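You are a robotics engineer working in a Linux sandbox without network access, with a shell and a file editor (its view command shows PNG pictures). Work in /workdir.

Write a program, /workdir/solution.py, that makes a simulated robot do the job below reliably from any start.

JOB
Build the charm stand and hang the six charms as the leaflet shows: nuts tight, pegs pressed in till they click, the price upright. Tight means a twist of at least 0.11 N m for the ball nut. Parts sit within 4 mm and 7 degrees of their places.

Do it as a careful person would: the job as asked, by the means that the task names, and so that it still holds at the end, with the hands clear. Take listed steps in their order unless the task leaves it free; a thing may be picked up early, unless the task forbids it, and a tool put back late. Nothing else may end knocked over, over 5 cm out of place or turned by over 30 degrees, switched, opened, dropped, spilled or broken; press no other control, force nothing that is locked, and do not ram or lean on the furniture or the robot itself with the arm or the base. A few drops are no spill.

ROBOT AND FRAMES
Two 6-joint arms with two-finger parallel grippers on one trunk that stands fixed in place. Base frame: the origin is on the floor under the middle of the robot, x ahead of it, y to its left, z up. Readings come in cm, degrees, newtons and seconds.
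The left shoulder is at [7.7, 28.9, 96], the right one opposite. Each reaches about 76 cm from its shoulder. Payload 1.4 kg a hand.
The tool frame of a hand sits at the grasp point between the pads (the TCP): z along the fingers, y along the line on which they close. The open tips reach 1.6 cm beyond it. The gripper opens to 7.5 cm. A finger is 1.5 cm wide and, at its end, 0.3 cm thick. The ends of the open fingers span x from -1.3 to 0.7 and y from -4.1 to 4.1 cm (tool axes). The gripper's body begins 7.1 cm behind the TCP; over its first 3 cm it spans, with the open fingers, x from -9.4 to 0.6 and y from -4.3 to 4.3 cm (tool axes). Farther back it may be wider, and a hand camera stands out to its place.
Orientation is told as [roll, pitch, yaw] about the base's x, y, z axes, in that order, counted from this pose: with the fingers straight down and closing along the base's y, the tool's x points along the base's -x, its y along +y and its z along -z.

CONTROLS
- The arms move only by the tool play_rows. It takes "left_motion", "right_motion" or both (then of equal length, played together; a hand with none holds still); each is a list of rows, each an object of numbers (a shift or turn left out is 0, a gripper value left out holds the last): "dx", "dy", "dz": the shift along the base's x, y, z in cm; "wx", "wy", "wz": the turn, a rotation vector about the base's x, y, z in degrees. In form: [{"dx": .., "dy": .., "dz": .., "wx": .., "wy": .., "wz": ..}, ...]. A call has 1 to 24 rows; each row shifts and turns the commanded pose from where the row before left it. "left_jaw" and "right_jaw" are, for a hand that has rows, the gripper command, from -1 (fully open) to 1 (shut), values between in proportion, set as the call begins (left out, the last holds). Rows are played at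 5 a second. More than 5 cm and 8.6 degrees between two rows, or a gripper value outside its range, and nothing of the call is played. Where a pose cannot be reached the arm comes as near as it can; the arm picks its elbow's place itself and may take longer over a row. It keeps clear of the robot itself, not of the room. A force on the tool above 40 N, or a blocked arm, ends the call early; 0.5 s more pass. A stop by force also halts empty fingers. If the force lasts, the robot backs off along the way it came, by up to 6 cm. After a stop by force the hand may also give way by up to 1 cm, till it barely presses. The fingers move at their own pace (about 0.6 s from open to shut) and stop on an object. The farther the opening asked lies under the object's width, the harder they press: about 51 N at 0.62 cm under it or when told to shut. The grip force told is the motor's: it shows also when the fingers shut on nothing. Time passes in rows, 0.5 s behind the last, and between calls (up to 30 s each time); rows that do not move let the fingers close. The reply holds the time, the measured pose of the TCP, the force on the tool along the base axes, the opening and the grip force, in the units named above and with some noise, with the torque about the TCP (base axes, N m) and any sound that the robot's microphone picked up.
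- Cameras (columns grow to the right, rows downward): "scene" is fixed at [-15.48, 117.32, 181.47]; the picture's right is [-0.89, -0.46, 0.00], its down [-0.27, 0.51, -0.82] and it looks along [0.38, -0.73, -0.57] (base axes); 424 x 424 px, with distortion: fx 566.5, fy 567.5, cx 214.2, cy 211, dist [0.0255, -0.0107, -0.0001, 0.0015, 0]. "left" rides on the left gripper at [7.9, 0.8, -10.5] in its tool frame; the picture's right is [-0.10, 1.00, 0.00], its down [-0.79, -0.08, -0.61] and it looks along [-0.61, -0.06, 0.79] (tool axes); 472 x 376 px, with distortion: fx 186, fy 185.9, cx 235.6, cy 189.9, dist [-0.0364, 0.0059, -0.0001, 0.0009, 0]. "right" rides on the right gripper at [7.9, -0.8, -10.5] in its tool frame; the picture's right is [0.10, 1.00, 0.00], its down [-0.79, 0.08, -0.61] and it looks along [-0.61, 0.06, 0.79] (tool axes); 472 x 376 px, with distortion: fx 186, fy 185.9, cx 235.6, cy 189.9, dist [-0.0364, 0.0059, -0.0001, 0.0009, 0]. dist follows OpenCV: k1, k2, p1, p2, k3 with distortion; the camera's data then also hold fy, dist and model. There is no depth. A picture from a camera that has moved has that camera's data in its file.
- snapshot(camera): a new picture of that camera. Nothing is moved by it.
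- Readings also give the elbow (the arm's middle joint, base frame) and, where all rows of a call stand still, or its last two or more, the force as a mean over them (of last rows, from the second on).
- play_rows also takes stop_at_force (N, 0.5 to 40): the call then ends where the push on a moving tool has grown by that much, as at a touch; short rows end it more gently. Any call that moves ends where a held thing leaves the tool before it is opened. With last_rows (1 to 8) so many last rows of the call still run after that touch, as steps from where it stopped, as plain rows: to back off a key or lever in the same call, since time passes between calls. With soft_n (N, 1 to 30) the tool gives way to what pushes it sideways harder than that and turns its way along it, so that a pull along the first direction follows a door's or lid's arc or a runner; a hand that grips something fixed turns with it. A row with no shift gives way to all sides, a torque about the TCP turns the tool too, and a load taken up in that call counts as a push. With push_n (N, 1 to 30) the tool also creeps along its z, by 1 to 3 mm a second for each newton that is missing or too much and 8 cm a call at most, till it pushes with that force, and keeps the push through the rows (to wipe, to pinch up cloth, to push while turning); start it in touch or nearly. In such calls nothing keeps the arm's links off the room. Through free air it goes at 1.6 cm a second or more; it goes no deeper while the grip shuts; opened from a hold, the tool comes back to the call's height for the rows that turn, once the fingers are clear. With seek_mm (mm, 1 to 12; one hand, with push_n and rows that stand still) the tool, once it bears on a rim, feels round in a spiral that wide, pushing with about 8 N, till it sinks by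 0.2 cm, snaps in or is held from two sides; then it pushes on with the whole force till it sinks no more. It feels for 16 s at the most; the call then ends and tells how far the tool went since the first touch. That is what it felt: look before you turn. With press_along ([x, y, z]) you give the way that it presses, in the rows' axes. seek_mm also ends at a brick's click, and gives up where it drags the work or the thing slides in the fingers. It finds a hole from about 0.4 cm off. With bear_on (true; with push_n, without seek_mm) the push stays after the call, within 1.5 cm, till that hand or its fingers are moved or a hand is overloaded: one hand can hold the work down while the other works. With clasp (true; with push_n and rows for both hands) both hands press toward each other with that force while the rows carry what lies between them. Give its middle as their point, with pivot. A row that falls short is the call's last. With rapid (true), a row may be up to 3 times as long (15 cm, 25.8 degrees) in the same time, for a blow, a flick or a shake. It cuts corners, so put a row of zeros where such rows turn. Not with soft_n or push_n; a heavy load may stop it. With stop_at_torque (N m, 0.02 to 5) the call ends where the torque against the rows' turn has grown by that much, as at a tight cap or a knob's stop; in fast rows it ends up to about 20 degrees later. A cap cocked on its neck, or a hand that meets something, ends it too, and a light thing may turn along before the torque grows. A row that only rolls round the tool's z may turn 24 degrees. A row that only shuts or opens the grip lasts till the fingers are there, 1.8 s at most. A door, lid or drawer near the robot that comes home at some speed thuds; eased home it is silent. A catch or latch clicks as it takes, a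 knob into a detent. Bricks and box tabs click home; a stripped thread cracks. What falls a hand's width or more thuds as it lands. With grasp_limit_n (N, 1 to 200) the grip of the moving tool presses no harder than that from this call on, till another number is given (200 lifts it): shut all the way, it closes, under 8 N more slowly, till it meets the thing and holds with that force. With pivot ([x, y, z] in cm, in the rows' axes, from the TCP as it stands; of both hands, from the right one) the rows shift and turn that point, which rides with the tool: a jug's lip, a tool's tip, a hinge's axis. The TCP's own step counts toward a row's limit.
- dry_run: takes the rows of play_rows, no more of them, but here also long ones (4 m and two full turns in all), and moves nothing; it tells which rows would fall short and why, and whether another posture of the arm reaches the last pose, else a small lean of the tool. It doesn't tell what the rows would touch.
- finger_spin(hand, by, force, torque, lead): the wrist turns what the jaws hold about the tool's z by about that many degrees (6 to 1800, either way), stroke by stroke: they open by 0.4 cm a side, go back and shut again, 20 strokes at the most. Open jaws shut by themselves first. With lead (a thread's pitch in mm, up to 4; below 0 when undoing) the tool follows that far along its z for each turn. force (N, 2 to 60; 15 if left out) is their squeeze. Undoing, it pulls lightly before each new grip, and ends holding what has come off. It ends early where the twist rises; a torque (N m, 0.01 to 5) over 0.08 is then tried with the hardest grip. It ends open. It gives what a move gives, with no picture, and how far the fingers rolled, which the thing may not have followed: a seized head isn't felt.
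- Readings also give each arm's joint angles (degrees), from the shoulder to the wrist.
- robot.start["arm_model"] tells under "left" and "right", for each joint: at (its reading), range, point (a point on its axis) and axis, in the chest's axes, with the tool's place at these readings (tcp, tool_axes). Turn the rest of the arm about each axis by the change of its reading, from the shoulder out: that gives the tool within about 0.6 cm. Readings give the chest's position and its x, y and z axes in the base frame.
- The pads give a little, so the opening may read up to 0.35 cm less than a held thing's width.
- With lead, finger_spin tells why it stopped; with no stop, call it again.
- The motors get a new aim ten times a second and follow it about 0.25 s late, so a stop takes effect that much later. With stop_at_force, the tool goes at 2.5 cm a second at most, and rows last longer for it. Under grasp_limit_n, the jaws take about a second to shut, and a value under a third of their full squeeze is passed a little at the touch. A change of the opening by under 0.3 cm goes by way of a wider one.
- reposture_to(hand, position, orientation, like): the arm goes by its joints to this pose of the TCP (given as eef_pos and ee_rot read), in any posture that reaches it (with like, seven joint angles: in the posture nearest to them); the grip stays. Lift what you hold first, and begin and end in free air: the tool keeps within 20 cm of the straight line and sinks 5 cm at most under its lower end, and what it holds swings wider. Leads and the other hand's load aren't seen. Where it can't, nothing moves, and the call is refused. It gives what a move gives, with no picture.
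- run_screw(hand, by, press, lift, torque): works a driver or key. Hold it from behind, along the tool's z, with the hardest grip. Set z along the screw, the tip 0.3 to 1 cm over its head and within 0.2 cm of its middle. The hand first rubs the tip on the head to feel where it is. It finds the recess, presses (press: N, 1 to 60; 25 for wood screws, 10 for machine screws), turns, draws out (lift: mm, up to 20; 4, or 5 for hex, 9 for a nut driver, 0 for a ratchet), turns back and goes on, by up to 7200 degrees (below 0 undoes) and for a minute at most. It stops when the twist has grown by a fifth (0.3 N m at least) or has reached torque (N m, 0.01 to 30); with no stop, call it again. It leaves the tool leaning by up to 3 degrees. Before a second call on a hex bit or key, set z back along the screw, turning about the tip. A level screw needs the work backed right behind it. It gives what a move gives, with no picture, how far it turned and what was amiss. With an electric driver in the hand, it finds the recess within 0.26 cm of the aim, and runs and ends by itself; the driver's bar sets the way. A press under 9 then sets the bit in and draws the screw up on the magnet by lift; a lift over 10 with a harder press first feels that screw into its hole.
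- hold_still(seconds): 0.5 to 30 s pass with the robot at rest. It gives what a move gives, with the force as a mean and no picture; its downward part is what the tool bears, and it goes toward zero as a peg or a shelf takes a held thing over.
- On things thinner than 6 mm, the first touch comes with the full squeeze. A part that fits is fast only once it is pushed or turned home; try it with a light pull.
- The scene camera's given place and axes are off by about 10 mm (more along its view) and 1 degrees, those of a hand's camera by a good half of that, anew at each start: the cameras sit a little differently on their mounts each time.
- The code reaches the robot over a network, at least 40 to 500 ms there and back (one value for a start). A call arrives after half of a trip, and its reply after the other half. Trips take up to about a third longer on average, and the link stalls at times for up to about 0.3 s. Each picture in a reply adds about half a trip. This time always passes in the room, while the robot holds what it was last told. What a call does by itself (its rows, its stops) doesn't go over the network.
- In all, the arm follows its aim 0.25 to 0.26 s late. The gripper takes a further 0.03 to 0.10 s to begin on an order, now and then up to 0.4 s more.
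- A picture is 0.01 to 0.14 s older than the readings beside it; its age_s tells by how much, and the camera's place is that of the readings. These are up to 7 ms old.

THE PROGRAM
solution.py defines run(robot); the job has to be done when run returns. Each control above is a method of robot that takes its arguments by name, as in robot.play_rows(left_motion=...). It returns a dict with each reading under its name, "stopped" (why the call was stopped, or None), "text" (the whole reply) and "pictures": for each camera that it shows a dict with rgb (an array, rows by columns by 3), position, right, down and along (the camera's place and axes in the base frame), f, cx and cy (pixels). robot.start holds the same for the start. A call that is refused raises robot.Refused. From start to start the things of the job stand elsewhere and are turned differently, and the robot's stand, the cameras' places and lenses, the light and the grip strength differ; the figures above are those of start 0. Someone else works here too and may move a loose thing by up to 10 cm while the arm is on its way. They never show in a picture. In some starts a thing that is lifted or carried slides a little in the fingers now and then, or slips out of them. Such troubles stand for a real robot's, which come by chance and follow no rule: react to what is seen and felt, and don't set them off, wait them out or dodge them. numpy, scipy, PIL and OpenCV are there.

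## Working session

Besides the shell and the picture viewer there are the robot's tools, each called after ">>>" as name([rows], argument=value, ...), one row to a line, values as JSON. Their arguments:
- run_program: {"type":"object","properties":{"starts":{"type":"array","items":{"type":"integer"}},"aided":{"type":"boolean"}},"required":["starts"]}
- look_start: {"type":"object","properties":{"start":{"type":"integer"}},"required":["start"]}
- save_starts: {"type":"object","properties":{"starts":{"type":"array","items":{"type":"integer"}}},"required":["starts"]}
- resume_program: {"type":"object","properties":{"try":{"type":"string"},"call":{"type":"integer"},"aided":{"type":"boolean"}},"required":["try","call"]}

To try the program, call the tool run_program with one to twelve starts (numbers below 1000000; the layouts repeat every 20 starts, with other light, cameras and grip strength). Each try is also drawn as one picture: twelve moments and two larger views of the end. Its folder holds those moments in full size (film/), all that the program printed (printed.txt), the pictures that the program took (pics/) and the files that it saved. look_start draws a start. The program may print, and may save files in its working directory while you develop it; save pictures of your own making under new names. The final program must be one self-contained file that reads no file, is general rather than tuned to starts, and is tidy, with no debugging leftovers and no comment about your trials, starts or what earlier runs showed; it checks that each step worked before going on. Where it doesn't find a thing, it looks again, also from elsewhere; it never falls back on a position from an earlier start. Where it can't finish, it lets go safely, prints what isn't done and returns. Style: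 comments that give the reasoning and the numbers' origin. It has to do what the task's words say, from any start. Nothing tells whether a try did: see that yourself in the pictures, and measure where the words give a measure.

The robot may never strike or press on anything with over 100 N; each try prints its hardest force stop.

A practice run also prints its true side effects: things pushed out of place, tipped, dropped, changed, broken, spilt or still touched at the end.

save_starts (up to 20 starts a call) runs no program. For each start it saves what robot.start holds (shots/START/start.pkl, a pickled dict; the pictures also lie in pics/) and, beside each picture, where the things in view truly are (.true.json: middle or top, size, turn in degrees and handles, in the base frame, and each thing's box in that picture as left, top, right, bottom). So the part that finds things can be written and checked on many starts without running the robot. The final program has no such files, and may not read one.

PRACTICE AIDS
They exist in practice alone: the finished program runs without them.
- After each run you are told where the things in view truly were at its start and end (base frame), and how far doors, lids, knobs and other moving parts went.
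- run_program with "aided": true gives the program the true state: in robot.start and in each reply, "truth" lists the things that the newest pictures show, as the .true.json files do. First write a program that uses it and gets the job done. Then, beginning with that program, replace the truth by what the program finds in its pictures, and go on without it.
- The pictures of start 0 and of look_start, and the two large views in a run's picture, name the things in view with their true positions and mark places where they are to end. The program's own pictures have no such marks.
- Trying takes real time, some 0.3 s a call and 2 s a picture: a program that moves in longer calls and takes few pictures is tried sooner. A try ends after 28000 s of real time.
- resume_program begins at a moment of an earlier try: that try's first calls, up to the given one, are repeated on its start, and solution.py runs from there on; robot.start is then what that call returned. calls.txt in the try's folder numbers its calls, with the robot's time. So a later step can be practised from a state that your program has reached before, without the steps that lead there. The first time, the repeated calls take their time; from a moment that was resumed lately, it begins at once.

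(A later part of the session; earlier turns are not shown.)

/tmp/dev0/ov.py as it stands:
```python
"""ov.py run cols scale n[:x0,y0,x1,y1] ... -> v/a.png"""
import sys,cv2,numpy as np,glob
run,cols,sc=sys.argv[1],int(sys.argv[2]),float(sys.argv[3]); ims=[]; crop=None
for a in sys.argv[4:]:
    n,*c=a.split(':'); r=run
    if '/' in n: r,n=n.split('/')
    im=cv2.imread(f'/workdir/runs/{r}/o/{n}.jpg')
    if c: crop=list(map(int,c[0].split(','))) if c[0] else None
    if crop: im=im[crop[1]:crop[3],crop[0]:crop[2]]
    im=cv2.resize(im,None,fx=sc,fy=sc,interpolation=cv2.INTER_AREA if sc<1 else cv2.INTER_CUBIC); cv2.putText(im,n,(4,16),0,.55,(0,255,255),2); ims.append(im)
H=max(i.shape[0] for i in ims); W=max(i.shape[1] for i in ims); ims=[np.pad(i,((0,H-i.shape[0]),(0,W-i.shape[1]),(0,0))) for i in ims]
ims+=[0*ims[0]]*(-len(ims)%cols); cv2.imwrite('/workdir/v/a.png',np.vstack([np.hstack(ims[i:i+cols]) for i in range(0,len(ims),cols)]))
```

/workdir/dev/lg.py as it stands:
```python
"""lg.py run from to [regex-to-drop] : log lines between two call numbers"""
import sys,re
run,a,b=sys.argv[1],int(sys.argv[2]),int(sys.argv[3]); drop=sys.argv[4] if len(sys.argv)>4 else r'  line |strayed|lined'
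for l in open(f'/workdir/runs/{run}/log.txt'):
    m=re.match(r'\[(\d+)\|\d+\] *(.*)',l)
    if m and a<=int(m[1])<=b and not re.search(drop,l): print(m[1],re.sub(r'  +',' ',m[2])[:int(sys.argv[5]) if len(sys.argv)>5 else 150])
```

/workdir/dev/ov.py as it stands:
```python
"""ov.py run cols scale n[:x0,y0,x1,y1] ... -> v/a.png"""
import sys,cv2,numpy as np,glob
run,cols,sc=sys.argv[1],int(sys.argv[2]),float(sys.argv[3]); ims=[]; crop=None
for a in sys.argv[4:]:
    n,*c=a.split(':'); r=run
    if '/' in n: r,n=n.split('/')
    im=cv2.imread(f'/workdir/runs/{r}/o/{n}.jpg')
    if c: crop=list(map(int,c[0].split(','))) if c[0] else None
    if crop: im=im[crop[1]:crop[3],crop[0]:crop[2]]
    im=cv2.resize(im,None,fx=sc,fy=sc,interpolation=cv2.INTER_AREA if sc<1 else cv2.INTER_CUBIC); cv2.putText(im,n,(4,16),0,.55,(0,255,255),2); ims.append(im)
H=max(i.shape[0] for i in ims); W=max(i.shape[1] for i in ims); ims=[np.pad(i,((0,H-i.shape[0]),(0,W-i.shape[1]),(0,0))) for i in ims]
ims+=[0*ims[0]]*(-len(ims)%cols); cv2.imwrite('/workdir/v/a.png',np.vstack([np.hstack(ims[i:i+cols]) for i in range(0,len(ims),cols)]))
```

```bash
cd /workdir; python3 dev/lg.py 039_start89 100 240 'strayed|  line ' 200
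```

```text
100 LOOK 39 left post1:0.92/66 peg2:0.58/48 star:0.00/9 flower:0.45/11
101 LOOK 40 right post1:0.80/104 charmrack:0.50/42 house:0.39/31
102 PECK post 1 1 [False] [-0.15 -0.03 0.09] [-0.09 -0.1 0.06] [(60.3, 13.3, 82.9, -84.0, 0), (63.7, -14.9, 84.7, 97.0, 1)]
107 lined [0.1 0.04 1.02] [0.08 0.06 0.06] elbow 100.56
110 LOOK 41 left post1:0.95/61 peg2:0.56/48 star:0.00/9
111 LOOK 42 right post1:0.92/79 charmrack:0.58/43 house:0.38/40
111 PECK post 1 2 [ True] [-0.2 -0.03 0.1 ] [-0.05 0.02 -0.85] [(60.3, 13.3, 82.9, -84.0, 0), (63.6, -14.9, 83.5, 96.0, 2)]
114 LOOK 43 left post1:0.98/55 peg2:0.55/49 peg3:0.57/35 star:0.00/9 flower:0.58/12
115 LOOK 44 right post1:1.00/66 house:0.35/40
115 sunk [0.12]
119 LOOK 45 left pegrack:0.57/54 peg2:0.59/49 star:0.00/9
120 LOOK 46 right peg5:0.09/11 house:0.57/35
120 PLACED post 1 206 0.99 [-0. 0.01 0.09] [ 0.07 -0.04 1. ] [(60.3, 13.3, 82.9, -84.0, 0), (63.3, -14.9, 82.9, 96.0, 0)] [(59.6, -1.0, 74.9, -84.0, 0)]
120 DONE right post 208 s cpu 29
120 CHECKPOINT right_post call 120
120 STEP rail
120 PLAN rail right 1.23 [0. 3.42 2.2 ] [ 0. -0. -1.] Grip []
123 LOOK 47 right peg3:0.56/85
123 CHECK rail 99 1.0
125 LOOK 48 right pegrack:0.52/66 peg0:0.58/33 peg3:0.49/74
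125 CHECK rail 86 0.97
126 at grip [0.1 0.1 0.03] [-0.23 0.1 -0.11]
127 clasp rail right 1.76 of 1.8
129 LOOK 49 right peg3:0.56/87 rail:0.98/46
129 PICKED rail 46 0.98 3.79
129 PLAN rail right 0 [0. 3.47 2.17] [-0. 0.01 -1. ] Grip []
131 LOOK 50 right rail:0.61/46
134 surprise kit rack 14.33 21.74 5.41
134 surprise nut 0 1.14 6.47 4.62
134 LOOK 51 left rail:0.95/85
134 CHECK rail 85 0.95
136 LOOK 52 left rail:1.00/75
136 CHECK rail 75 1.0
137 at grip [ 0.02 -0.24 -0.07] [ 0.18 -0.18 0.2 ]
138 clasp rail left 2.36 of 2.4
141 LOOK 53 left rail:0.92/48
142 PLAN rail left 0 [-0.13 0.06 1.2 ] [ 0.98 -0.19 -0. ] NoneType [np.float64(0.0)]
144 LOOK 54 left pegrack:0.50/12 rail:1.00/48
144 watch 0.09 0.06 [ 7.28 10.12 -6.78]
146 LOOK 55 right rail:0.93/102
148 LOOK 56 left rail:0.94/47
149 surprise rail 5.5 13.92 6.32
149 LOOK 57 right rail:0.94/101
151 lined [-0.06 -0.01 0.34] [0.09 0.08 0.08] elbow 82.74
156 surprise rail 10.36 18.37 6.65
156 LOOK 58 left pegrack:0.38/8 rail:0.94/49
157 LOOK 59 right post1:0.43/7 rail:0.93/97
158 PECK rail 0 [False] [-0. 0.02 -0. ] [-0.4 -0.27 0.06] [(61.2, -1.1, 92.9, -84.0, 91)]
160 lined [ 0.01 -0.08 0.4 ] [0.09 0.07 0.07] elbow 82.4
165 LOOK 60 left pegrack:0.38/8 rail:0.98/48
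166 LOOK 61 right rail:0.88/98
167 PECK rail 1 [False] [ 0.04 -0.05 0.02] [-0.25 -0.13 0.03] [(61.5, -1.0, 93.2, -84.0, 90)]
168 lined [-0.08 0.1 0.54] [0.08 0.06 0.06] elbow 83.09
173 LOOK 62 left pegrack:0.50/10 rail:0.98/47
174 LOOK 63 right rail:0.95/98
175 PECK rail 2 [False] [-0.09 0.13 0.04] [-0.36 -0.05 0.01] [(61.3, -0.9, 93.0, -84.0, 90)]
175 watch 0.09 0.11 [13.72 7.95 -3.91]
177 LOOK 64 right rail:0.87/78
178 surprise rail 10.9 16.24 5.23
178 LOOK 65 left pegrack:0.45/11 rail:0.94/49
179 LOOK 66 right rail:0.83/78
181 lined [ 0.01 -0.02 0.38] [0.1 0.06 0.06] elbow 83.31
186 LOOK 67 left pegrack:0.57/14 rail:0.98/49
187 LOOK 68 right rail:0.78/77
188 PECK rail 3 [False] [ 0. 0.01 -0. ] [-0.48 -0.21 0.04] [(61.3, -1.1, 93.0, -84.0, 89)]
191 lined [-0.13 0.11 0.65] [0.1 0.07 0.06] elbow 83.64
196 LOOK 69 left pegrack:0.44/18 rail:0.98/47
197 LOOK 70 right rail:0.64/76
198 PECK rail 4 [False] [-0.08 0.11 0.03] [-0.58 -0.19 0.06] [(61.2, -1.0, 93.0, -85.0, 89)]
201 lined [ 0.11 -0.13 0.44] [0.1 0.07 0.06] elbow 82.22
206 LOOK 71 left rail:0.96/47 star:0.50/6 butterfly:0.53/15
207 LOOK 72 right rail:0.70/77
208 PECK rail 5 [False] [ 0.06 -0.08 0.02] [-0.1 -0.28 0.04] [(61.6, -1.0, 93.2, -84.0, 88)]
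208 watch 0.1 0.11 [ 8.42 13.39 -5.73]
210 LOOK 73 right rail:0.99/80
211 surprise rail 7.69 16.15 5.72
211 LOOK 74 left pegrack:0.53/15 rail:0.96/46 butterfly:0.57/14
212 LOOK 75 right rail:0.95/83
215 lined [0.01 0.03 0.27] [0.07 0.06 0.05] elbow 82.79
220 LOOK 76 left pegrack:0.50/14 rail:0.98/46
221 LOOK 77 right rail:0.99/82
222 PECK rail 6 [False] [-0. -0. -0.] [-0.2 -0.06 0.03] [(61.6, -0.9, 93.2, -84.0, 89)]
223 lined [ 0.08 -0.08 0.76] [0.08 0.06 0.05] elbow 82.47
228 LOOK 78 left rail:0.96/47 star:0.50/6
229 LOOK 79 right rail:0.89/85
230 PECK rail 7 [False] [ 0.05 -0.1 0.01] [-0.22 -0.24 0.08] [(61.5, -1.2, 92.9, -84.0, 89)]
233 lined [-0.15 0.12 0.31] [0.08 0.07 0.06] elbow 83.31
238 LOOK 80 left pegrack:0.56/18 rail:1.00/47
239 LOOK 81 right rail:0.94/85
240 PECK rail 8 [False] [-0.08 0.14 0.02] [-0.57 -0.23 0.08] [(61.2, -1.0, 93.2, -85.0, 88)]
240 FAILED bridge ('rail',) it doesn't go in bridge>enter
```

```bash
cd /workdir; awk -F'[][|]' '$2>=147 && $2<=176' runs/039_start89/trace.txt | cut -c1-200; python3 dev/lg.py 039_start89 147 160 'strayed' 200
```

```text
[147|228] left 2 aim [62.03 -1.13 93.82] miss [-0.04  0.27 -0.24] dq [-0.15 -0.06  0.57 -0.27  0.09  0.19] q [ 41.  59.  83. -49. 127. -92.] w 2.36
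[150|230] left 0 aim [61.71 -1.35 93.49] miss [ 0.17 -0.14  0.15] dq [-0.07  0.14 -0.55  0.18 -0.38  0.  ] q [ 42.  59.  82. -49. 127. -92.] w 2.36
[151|231] left 0 aim [61.75 -1.38 93.47] miss [-0.04  0.04 -0.17] dq [ 0.    0.13  0.16 -0.29  0.03  0.16] q [ 42.  59.  83. -50. 127. -92.] w 2.36
[152|232] left 0 aim [61.68 -1.31 92.5 ] miss [ 0.01 -0.04  0.78] dq [ 0.   -0.49  0.09 -0.97 -0.1  -0.29] q [ 42.  60.  83. -51. 127. -92.] w 2.36
[153|233] left 0 aim [61.66 -1.32 92.47] miss [-0.01 -0.01  0.65] dq [ 0.03 -0.24  0.03 -1.34  0.07  0.07] q [ 42.  60.  83. -53. 127. -92.] w 2.36
[154|234] left 0 aim [61.62 -1.3  92.32] miss [ 0.   -0.02  0.55] dq [ 0.    0.14 -0.04 -2.15 -0.06  0.04] q [ 42.  61.  83. -55. 127. -92.] w 2.36
[158|238] left 0 aim [61.34 -1.55 93.28] miss [ 0.09  0.04 -0.54] dq [-0.13  0.64 -0.15 -0.11 -0.26  0.02] q [ 42.  61.  83. -55. 127. -92.] w 2.34
[159|239] left 0 aim [61.8  -1.32 93.41] miss [ 0.02 -0.01  0.62] dq [-0.02 -0.44  0.03 -0.53 -0.06 -0.01] q [ 42.  59.  83. -51. 127. -92.] w 2.34
[160|240] left 0 aim [61.81 -1.32 93.53] miss [ 0.03 -0.03 -0.04] dq [ 0.    0.02 -0.15  0.34 -0.    0.12] q [ 42.  59.  82. -49. 127. -92.] w 2.34
[161|241] left 0 aim [61.81 -1.32 92.66] miss [ 0.01 -0.    0.57] dq [ 0.   -0.32  0.04 -0.88  0.02  0.12] q [ 42.  60.  82. -50. 127. -91.] w 2.36
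[162|242] left 0 aim [61.8  -1.3  92.54] miss [ 0.02 -0.03  0.54] dq [ 0.   -0.18 -0.02 -1.11 -0.04  0.12] q [ 42.  60.  82. -51. 127. -91.] w 2.36
[163|243] left 0 aim [61.79 -1.3  92.4 ] miss [0.   0.   0.48] dq [ 0.    0.    0.02 -1.57  0.   -0.04] q [ 42.  61.  82. -53. 127. -91.] w 2.36
[167|248] left 0 aim [61.6  -1.42 93.29] miss [ 0.12  0.07 -0.29] dq [-0.18  0.32 -0.1   0.08 -0.31 -0.1 ] q [ 42.  60.  83. -53. 127. -91.] w 2.34
[168|249] left 0 aim [61.76 -1.16 93.5 ] miss [ 0.02 -0.01  0.05] dq [-0.02 -0.05 -0.04  0.08 -0.04  0.06] q [ 41.  59.  83. -50. 127. -92.] w 2.34
[169|250] left 0 aim [61.75 -1.13 92.62] miss [-0.   -0.1   0.74] dq [ 0.08 -0.73 -0.07  0.25  0.04 -0.03] q [ 41.  59.  83. -50. 127. -92.] w 2.34
[170|251] left 0 aim [61.72 -1.22 92.66] miss [ 0.   -0.02  0.55] dq [ 0.01 -0.12  0.02 -1.41 -0.01  0.06] q [ 41.  60.  83. -51. 127. -92.] w 2.34
[171|252] left 0 aim [61.7  -1.21 92.5 ] miss [-0.01 -0.01  0.43] dq [ 0.03  0.2  -0.05 -1.97  0.09  0.02] q [ 42.  61.  83. -53. 127. -92.] w 2.34
[175|257] left 0 aim [61.48 -1.34 93.32] miss [ 0.07  0.05 -0.49] dq [-0.11  0.45 -0.07  0.17 -0.19  0.08] q [ 42.  60.  83. -53. 127. -91.] w 2.34
[176|260] right 7 aim [ 61.96 -19.09  98.89] miss [ 0.02 -0.06 -0.09] dq [ 0.02  0.17 -0.43  0.73  0.25 -0.09] q [ 10.  24. 100. -11.  87.   4.] w 7.45
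148 LOOK 56 left rail:0.94/47
149 surprise rail 5.5 13.92 6.32
149 LOOK 57 right rail:0.94/101
149 line [0.02 0.31 0. ] [-0.06]
150 line [ 0.08 -0.15 0. ] [0.19]
151 line [-0.06 -0.01 0. ] [-0.16]
151 lined [-0.06 -0.01 0.34] [0.09 0.08 0.08] elbow 82.74
156 surprise rail 10.36 18.37 6.65
156 LOOK 58 left pegrack:0.38/8 rail:0.94/49
157 LOOK 59 right post1:0.43/7 rail:0.93/97
158 PECK rail 0 [False] [-0. 0.02 -0. ] [-0.4 -0.27 0.06] [(61.2, -1.1, 92.9, -84.0, 91)]
158 line [-0.46 -0.2 0. ] [-0.31]
159 line [-0.05 0.02 0. ] [0.69]
160 line [-0.04 -0.01 0. ] [-0.12]
160 lined [ 0.01 -0.08 0.4 ] [0.09 0.07 0.07] elbow 82.4
```

```bash
cd /workdir; python3 dev/ov.py 039_start89 2 0.9 56 57 58 59
```

```text
(no output)
```

View /workdir/v/a.png

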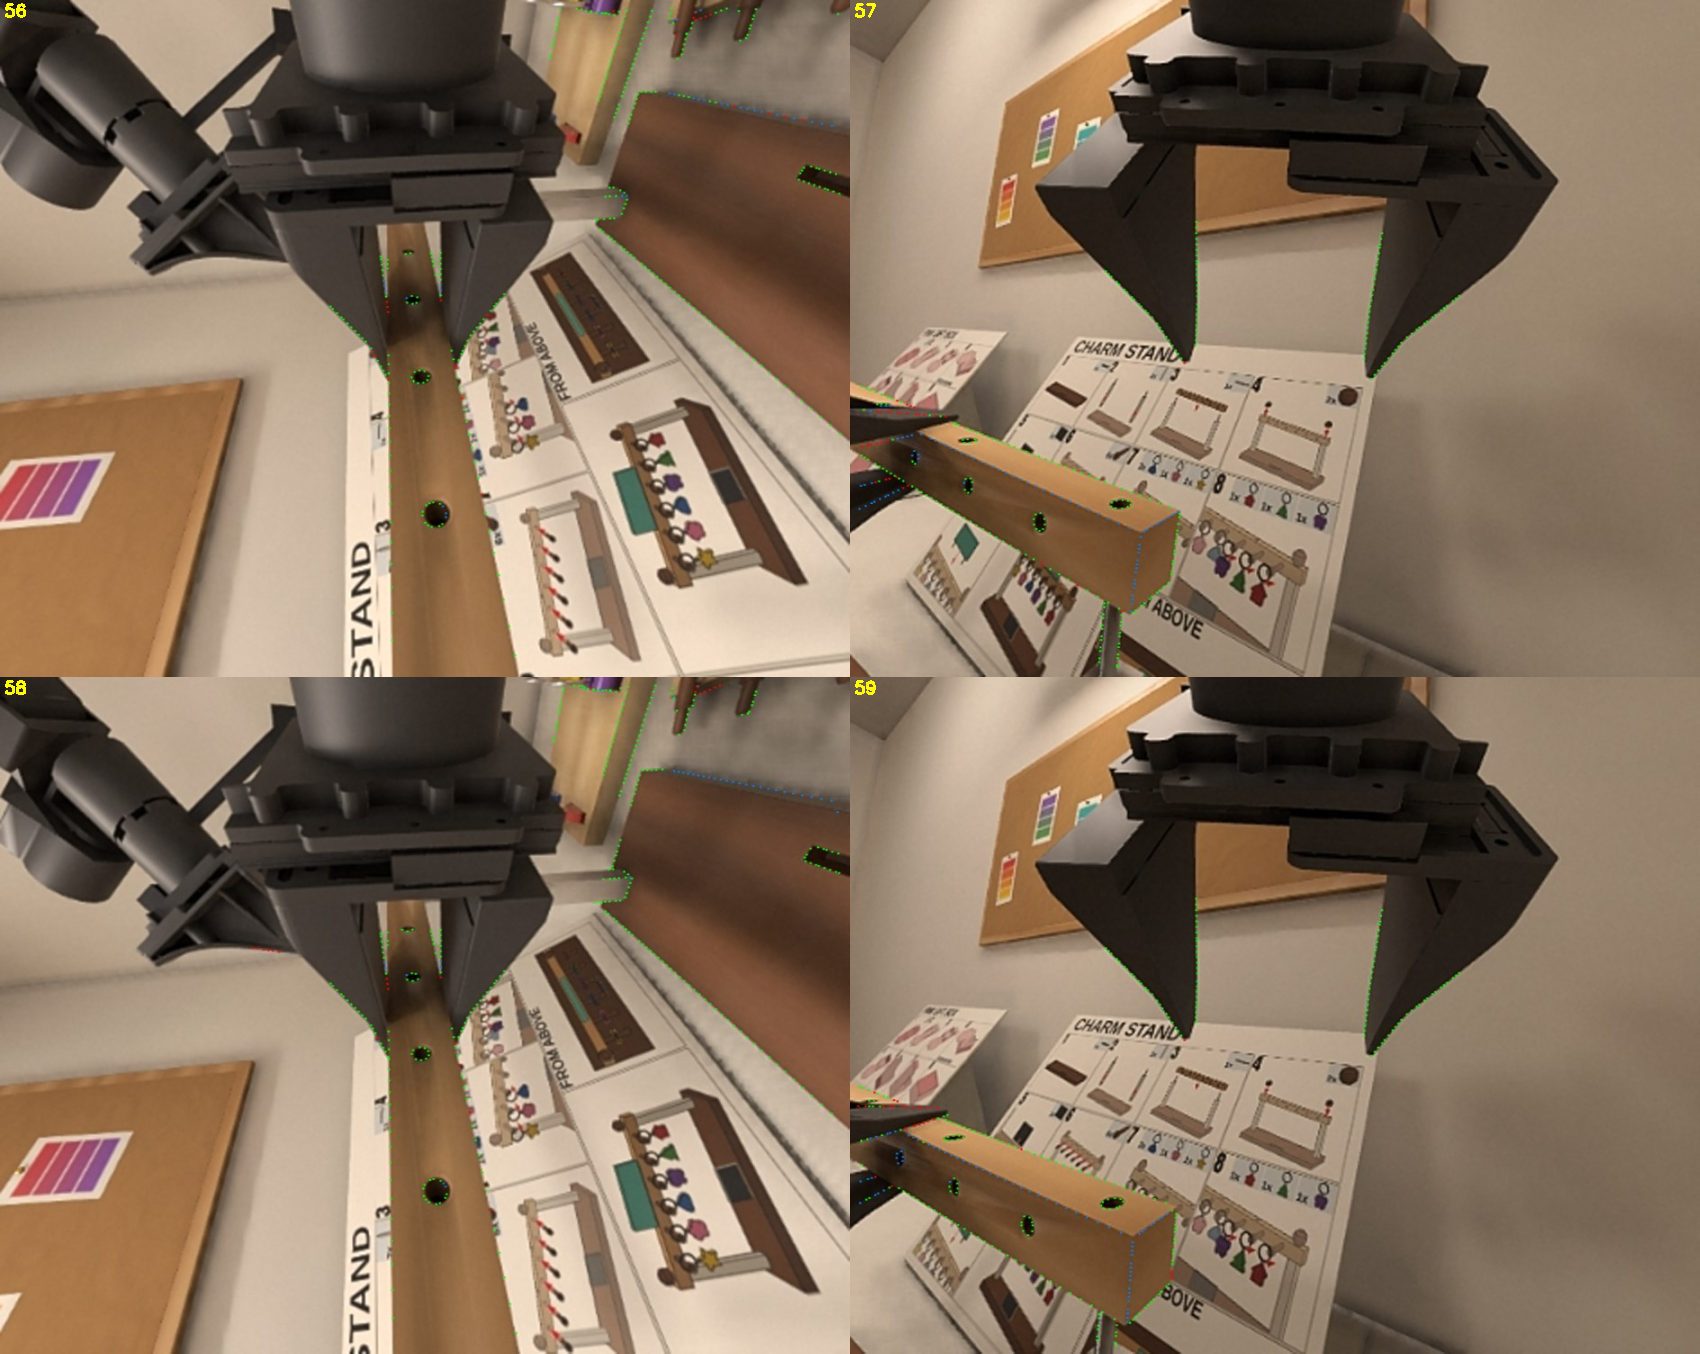

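```bash
cd /workdir; for r in 036 037 038 039; do echo == $r; for d in runs/${r}_start*; do echo -n "${d##*start}: "; grep -E 'PECK (post|rail|price|header)' $d/log.txt | awk '{n=$3; if(n=="post"){n=n $4; a=$5; s=$6 $7}else{a=$4; s=$5 $6}; if(n!=p){printf " %s ",n; p=n}; printf (s ~ /True/)?"+":"-"}'; echo; done; done; diff /tmp/src_038/65_looking.py src/65_looking.py
```

```text
== 036
20: 
== 037
40: 
41: 
42: 
43: 
44: 
45: 
46: 
52: 
54: 
56: 
== 038
60:  post0 +
61:  post0 + post1 + rail ++ price +
62:  post0 + post1 + rail ++ price -+ header -+
63:  post0 + post1 + rail ---------++ price -+
66:  post0 + post1 + rail ++ price +
67:  post0 +
69:  post0 +
71:  post0 + post1 --+ rail ---------++ price +++
72:  post0 +
73:  post1 -+ rail --++
76:  post0 --+ post1 + rail ++ price +
79:  post0 ---+ post1 + rail +---------
== 039
80:  post0 + post1 ----+ rail ++ price -+
81:  post0 -+ post1 + rail ----++ price -+
83:  post0 + post1 + rail ++ price -+
86:  post0 + post1 ---------+ rail ++ price +
87: 
89:  post0 + post1 --+ rail ---------+---------------------------+---------
90:  post0 + post1 + rail ++ price +
91:  post0 + post1 + rail ++ price +
92:  post0 + post1 + rail +---------
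93:  post0 -+ post1 + rail ----+---+ price +
96:  post0 + post1 -----+ rail ++ price +
99:  post0 + post1 ---+ rail +---------++
10a11,17
> def parallax(rays):
>     """How unsure a spot's place is when it is seen along these rays, each to half a pixel or 0.0027 radians."""
>     squares = (rays ** 2).sum(-1)[..., None, None]
>     told = ((np.eye(3) - rays[..., None] * rays[..., None, :] / squares) / squares).sum(-3)
>     return 0.0027 * np.sqrt(np.trace(np.linalg.inv(told + 1e-5 * np.eye(3)), axis1=-2, axis2=-1))
> 
> 
111,115c118,122
<     def watch(self, hand, thing, other, points):
<         """Takes a hand to where its camera tells most about the thing's points against other."""
<         spots = apply(thing.pose, points)
<         poses = []
<         for yaw, lean, distance, aside, below in self.random.uniform([-80, 0, 14, -0.7, 0.1], [80, 75, 45, 0.7, 0.7], (1500, 5)):
---
>     def watch(self, hand, thing, other, points, anew=False):
>         """Takes a hand to where its camera tells most about the thing's points against other; anew, from another side."""
>         spot = apply(thing.pose, points).mean(0)
>         eyes = []
>         for yaw, lean, distance, aside, below in self.random.uniform([-90, 0, 14, -0.7, 0.1], [90, 80, 45, 0.7, 0.7], (2000, 5)):
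117,120c124,129
<             eye = tool((0, 0, 0), yaw, lean) @ self.mounts[hand]
<             eye[:3, 3] = spots.mean(0) - distance * eye[:3, :3] @ unit([aside, -below, 1])
<             poses.append(eye @ inv(self.mounts[hand]))
<         poses = np.array(poses)
---
>             eyes.append(tool((0, 0, 0), yaw, lean) @ self.mounts[hand])
>             eyes[-1][:3, 3] = spot - distance * eyes[-1][:3, :3] @ unit([aside, -below, 1])
>         poses, rays = np.array(eyes) @ inv(self.mounts[hand]), spot - np.array(eyes)[:, :3, 3]
>         # One camera judges distance badly, so this one should look across the other's sight.
>         sights = [spot - self.eyes[h].pose[:3, 3] for h in (hand, OTHER[hand])]
>         blur = parallax(np.stack([rays, rays * 0 + sights[1]], 1)) * thing.under(self.tools[OTHER[hand]])
121a131,132
>         fine = (leeway(postures) > 6) & (unit(rays) @ unit(sights[0]) < (0.9 if anew else 2))
>         order = np.argsort(blur + 0.06 * self.random.random(len(blur)))
123,129c134,139
<         free = (T for T, q in zip(poses, postures) if leeway(q) > 6 and obstacles.room(self.arm(hand, q, OPEN), 4) > 3.5)
<         ranked = sorted(itertools.islice(free, 40), key=lambda T: self.doubt_after(hand, T, thing, other, points))
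<         for T in ranked[:3]:
<             try:
<                 return self.travel(hand, T, OPEN)
<             except NoWay:
<                 pass
---
>         free = (i for i in order[fine[order]] if obstacles.room(self.arm(hand, postures[i], OPEN), 4) > 3.5)
>         ranked = sorted(itertools.islice(free, 40), key=lambda i: blur[i] + self.doubt_after(hand, poses[i], thing, other, points))
>         for i in ranked[:3]:
>             with contextlib.suppress(NoWay):
>                 log("  watch", blur[i], self.doubt_after(hand, poses[i], thing, other, points), rays[i])  #D
>                 return self.travel(hand, poses[i], OPEN)
```

```bash
cd /workdir; for s in 86 80 96 99; do echo == $s; grep -E 'PECK post 1|PLACED post 1|watch|DRAWN' runs/039_start$s/log.txt | sed 's/  */ /g' | awk '/PLACED post 1/{print; exit} {print}' | cut -c1-230; done
```

```text
== 86
[21|36] watch 0.09 0.03 [ 3.76 23.83 -4.55]
[66|109] watch 0.09 0.04 [ 8.4 -23.63 -7.75]
[88|136] PECK post 1 0 [False] [ 0.01 0. -0.01] [1.74 0.51 1.22] [(57.9, 8.9, 82.9, -87.0, 0), (60.9, -19.0, 84.5, 93.0, 5)]
[105|153] PECK post 1 1 [False] [ 0.01 0. -0. ] [1.5 0.44 1.21] [(57.7, 9.0, 82.9, -84.0, 0), (61.6, -18.8, 84.5, 93.0, 5)]
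[122|171] PECK post 1 2 [False] [-0.03 -0. 0. ] [2.46 0.68 1.26] [(57.7, 9.0, 82.9, -83.0, 0), (63.0, -18.5, 84.5, 93.0, 5)]
[122|171] watch 0.17 0.14 [ 29.09 -18.94 -22.89]
[143|195] PECK post 1 3 [False] [-0.02 -0. 0. ] [2.63 0.69 1.52] [(57.7, 9.0, 82.9, -83.0, 0), (63.1, -18.5, 84.5, 94.0, 7)]
[160|212] PECK post 1 4 [False] [-0.02 -0. 0. ] [2.41 0.53 1.54] [(57.6, 9.0, 82.9, -82.0, 0), (63.1, -18.9, 84.5, 95.0, 8)]
[177|230] PECK post 1 5 [False] [-0.02 -0. 0. ] [2.66 0.75 1.54] [(57.7, 9.0, 82.9, -82.0, 0), (63.5, -18.5, 84.5, 98.0, 6)]
[177|230] watch 0.11 0.11 [ 16.39 -26.3 -10.1 ]
[198|254] PECK post 1 6 [False] [ 0.01 -0. -0.01] [2.42 0.41 1.54] [(57.7, 9.0, 82.9, -82.0, 0), (63.1, -18.9, 84.5, 100.0, 7)]
[215|271] PECK post 1 7 [False] [-0.01 -0. -0. ] [2.48 0.55 1.54] [(57.6, 9.0, 82.9, -81.0, 0), (63.6, -18.8, 84.5, 100.0, 7)]
[232|289] PECK post 1 8 [False] [-0.01 -0.01 -0. ] [2.83 0.57 1.53] [(57.6, 9.0, 82.9, -81.0, 0), (63.9, -19.0, 84.5, 100.0, 9)]
[258|326] watch 0.09 0.04 [ 12.61 -22.92 -4.56]
[270|343] PECK post 1 0 [ True] [ 0. -0. -0.] [-0.01 0.01 -0.67] [(57.6, 9.0, 82.9, -82.0, 0), (62.0, -19.2, 83.7, 99.0, 1)]
[279|351] PLACED post 1 185 0.99 [-0. -0.04 0.11] [0.1 0.02 1.24] [(57.6, 8.9, 82.9, -82.0, 0), (61.9, -19.1, 82.9, 98.0, 0)] [(57.6, -5.4, 74.9, -81.0, 0)]
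== 80
[21|42] watch 0.09 0.04 [ 6.34 24.93 -4.24]
[61|105] DRAWN plinth [65.08 -6.94] 0.78 [59.08 -5.94] -2.22 [59.46 -5.48] -0.68 [(59.5, -5.1, 74.9, -91.0, 0)]
[88|166] watch 0.09 0.03 [ 9.89 -21.19 -9.25]
[101|188] PECK post 1 0 [False] [ 0.01 -0. -0. ] [-0.06 0.02 -0.07] [(61.9, 9.1, 82.9, -93.0, 0), (61.7, -19.3, 84.9, 89.0, 0)]
[108|198] PECK post 1 1 [False] [ 0.13 0.01 -0.06] [ 0.02 -0.05 0.06] [(61.9, 9.1, 82.9, -93.0, 0), (61.8, -19.4, 85.2, 89.0, 1)]
[115|208] PECK post 1 2 [False] [ 0.17 0.02 -0.05] [0.12 0.18 0.12] [(61.8, 9.1, 82.9, -92.0, 0), (62.0, -19.3, 85.1, 89.0, 2)]
[115|208] watch 0.15 0.15 [ 25.83 -22.71 -4.2 ]
[126|224] PECK post 1 3 [False] [0.01 0.01 0. ] [ 0.03 -0.08 0.1 ] [(61.8, 9.1, 82.9, -92.0, 0), (62.0, -19.6, 85.5, 89.0, 2)]
[137|238] PECK post 1 4 [ True] [-0.12 -0.01 0.07] [-0.16 -0.03 -0.68] [(61.9, 9.1, 82.9, -93.0, 0), (61.6, -19.3, 83.7, 90.0, 0)]
[146|251] PLACED post 1 180 0.99 [-0.03 -0.02 0.04] [ 0.07 -0.1 0.28] [(61.9, 9.1, 82.9, -93.0, 0), (61.6, -19.3, 82.9, 89.0, 0)] [(59.5, -5.1, 74.9, -91.0, 0)]
== 96
[32|66] watch 0.09 0.03 [-1.09 24.01 -4.65]
[65|123] watch 0.1 0.08 [ 8.58 16.67 -15.68]
[79|145] PECK post 1 0 [False] [-0. 0. -0.] [ 0.2 -0.2 0.04] [(61.2, 13.9, 82.9, -91.0, 0), (62.0, -14.5, 85.0, -87.0, 2)]
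[87|155] PECK post 1 1 [False] [-0.04 0. 0.03] [ 0.47 -0.18 0.03] [(61.2, 13.9, 82.9, -91.0, 0), (62.0, -14.5, 84.5, -87.0, 2)]
[101|173] PECK post 1 2 [False] [ 0.07 -0.02 0.01] [ 0.81 -0.34 -0.03] [(61.2, 13.9, 82.9, -90.0, 0), (62.2, -14.8, 84.5, -86.0, 3)]
[101|173] watch 0.1 0.1 [ 1.79 25.56 -12.25]
[115|194] PECK post 1 3 [False] [ 0.01 -0.01 -0. ] [ 0.59 -0.33 0.06] [(61.2, 13.9, 82.9, -90.0, 0), (62.2, -14.9, 84.7, -86.0, 3)]
[125|207] PECK post 1 4 [False] [-0.1 0.01 0.05] [ 0.48 -0.39 0.09] [(61.2, 13.9, 82.9, -90.0, 0), (62.2, -14.9, 84.5, -86.0, 3)]
[135|219] PECK post 1 5 [ True] [-0.16 0.02 0.06] [ 0.04 0.1 -1.38] [(61.2, 13.9, 82.9, -91.0, 0), (61.7, -14.7, 83.0, -88.0, 2)]
[144|230] PLACED post 1 241 0.97 [ 0.03 -0.01 0.08] [ 0.07 -0.1 0.87] [(61.2, 13.9, 82.9, -91.0, 0), (61.9, -14.5, 82.9, -88.0, 0)] [(59.3, -0.3, 74.9, -89.0, 0)]
== 99
[21|39] watch 0.1 0.04 [10.04 25.84 -5.69]
[60|96] DRAWN plinth [61.38 1.57] -1.1 [58.38 -0.43] 7.9 [58.9 0.09] 10.52 [(58.8, -0.2, 74.9, -80.0, 0)]
[85|151] watch 0.09 0.04 [ 12.62 -22.18 -9.71]
[98|172] PECK post 1 0 [False] [-0. -0.01 -0.01] [-0.1 -0.05 -0.03] [(58.5, 14.1, 82.9, -82.0, 0), (63.4, -13.7, 85.4, 100.0, 2)]
[105|181] PECK post 1 1 [False] [ 0.16 0.03 -0.03] [ 0.12 -0.09 0.13] [(58.5, 14.1, 82.9, -82.0, 0), (63.6, -14.0, 85.8, 100.0, 3)]
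[111|189] PECK post 1 2 [False] [-0.12 -0.02 0.01] [-0.15 -0.11 0.08] [(58.5, 14.1, 82.9, -82.0, 0), (63.5, -14.1, 85.7, 100.0, 2)]
[111|189] watch 0.12 0.12 [ 24.17 -17.21 -5.51]
[126|208] PECK post 1 3 [ True] [ 0.05 0.01 -0.01] [-0.16 -0.01 -0.76] [(58.5, 14.1, 82.9, -82.0, 0), (63.1, -14.3, 83.6, 101.0, 2)]
[135|219] PLACED post 1 202 1.0 [ 0. -0.03 0.02] [0.1 0.02 0.6 ] [(58.5, 14.1, 82.9, -83.0, 0), (62.9, -14.0, 82.9, 99.0, 0)] [(58.6, -0.3, 74.9, -81.0, 0)]
```

```bash
cd /workdir; python3 dev/lg.py 039_start86 50 106 'strayed' 170
```

```text
50 clasp post 1 left 1.7 of 1.8
52 LOOK 20 left post1:0.87/150
52 PICKED post 1 150 0.87 3.14
52 PLAN post 1 left 0 [-0.16 0. 11.59] [ 0.75 -0. -0.66] Grip []
54 LOOK 21 left post1:0.90/125 butterfly:0.54/13
56 LOOK 22 right header:0.00/6 post1:0.77/101
56 CHECK post 1 101 0.77
58 LOOK 23 right post1:0.81/105
58 CHECK post 1 105 0.81
59 at grip [-0.02 -0.18 -0.04] [ 0.28 -0.13 -0.02]
60 clasp post 1 right 1.7 of 1.8
63 LOOK 24 right post1:0.61/64
64 PLAN post 1 right 0 [ 1.12 -0. 4.61] [-0.93 -0. -0.36] NoneType [np.float64(0.0)]
66 LOOK 25 right post1:0.67/61 house:0.17/36
66 watch 0.09 0.04 [ 8.4 -23.63 -7.75]
68 LOOK 26 left post1:0.71/49 peg4:0.59/49 star:0.55/11 house:0.54/13
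70 LOOK 27 left post1:0.75/51
71 LOOK 28 right post1:0.67/61 house:0.26/38
71 line [-0.06 0.07 0. ] [0.68]
72 line [-0.04 0.07 0. ] [0.77]
73 line [0.24 0.03 0. ] [0.79]
74 line [0.25 0.09 0. ] [0.81]
75 line [0.25 0.08 0. ] [0.82]
76 line [0.29 0.07 0. ] [0.84]
77 line [0.31 0.08 0. ] [0.83]
78 line [0.31 0.1 0. ] [0.81]
79 line [0.3 0.08 0. ] [0.81]
80 line [0.3 0.06 0. ] [0.81]
81 lined [0.79 0.2 1.32] [0.09 0.08 0.08] elbow 121.78
86 surprise plinth 6.76 16.35 9.59
86 LOOK 29 left post1:0.68/53 peg4:0.59/41
87 LOOK 30 right post1:0.60/60
88 PECK post 1 0 [False] [ 0.01 0. -0.01] [1.74 0.51 1.22] [(57.9, 8.9, 82.9, -87.0, 0), (60.9, -19.0, 84.5, 93.0, 5)]
88 line [1.18 0.35 0. ] [0.85]
89 line [0.21 0.05 0. ] [0.84]
90 line [0.22 0.11 0. ] [0.77]
91 line [0.25 0.1 0. ] [0.75]
92 line [0.29 0.13 0. ] [0.81]
93 line [0.31 0.09 0. ] [0.81]
94 line [0.31 0.11 0. ] [0.8]
95 line [0.31 0.11 0. ] [0.82]
96 line [0.33 0.12 0. ] [0.82]
97 line [0.33 0.13 0. ] [0.83]
98 lined [0.59 0.18 1.27] [0.1 0.08 0.09] elbow 119.66
103 surprise plinth 7.39 14.86 8.9
103 LOOK 31 left post1:0.71/59 star:0.44/9
104 LOOK 32 right post1:0.67/61
105 PECK post 1 1 [False] [ 0.01 0. -0. ] [1.5 0.44 1.21] [(57.7, 9.0, 82.9, -84.0, 0), (61.6, -18.8, 84.5, 93.0, 5)]
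105 line [1.02 0.23 0. ] [0.81]
106 line [0.21 0.03 0. ] [0.83]
```

```bash
cd /workdir; python3 dev/ov.py 039_start86 3 0.62 21 23 24 25 27 29
```

```text
(no output)
```

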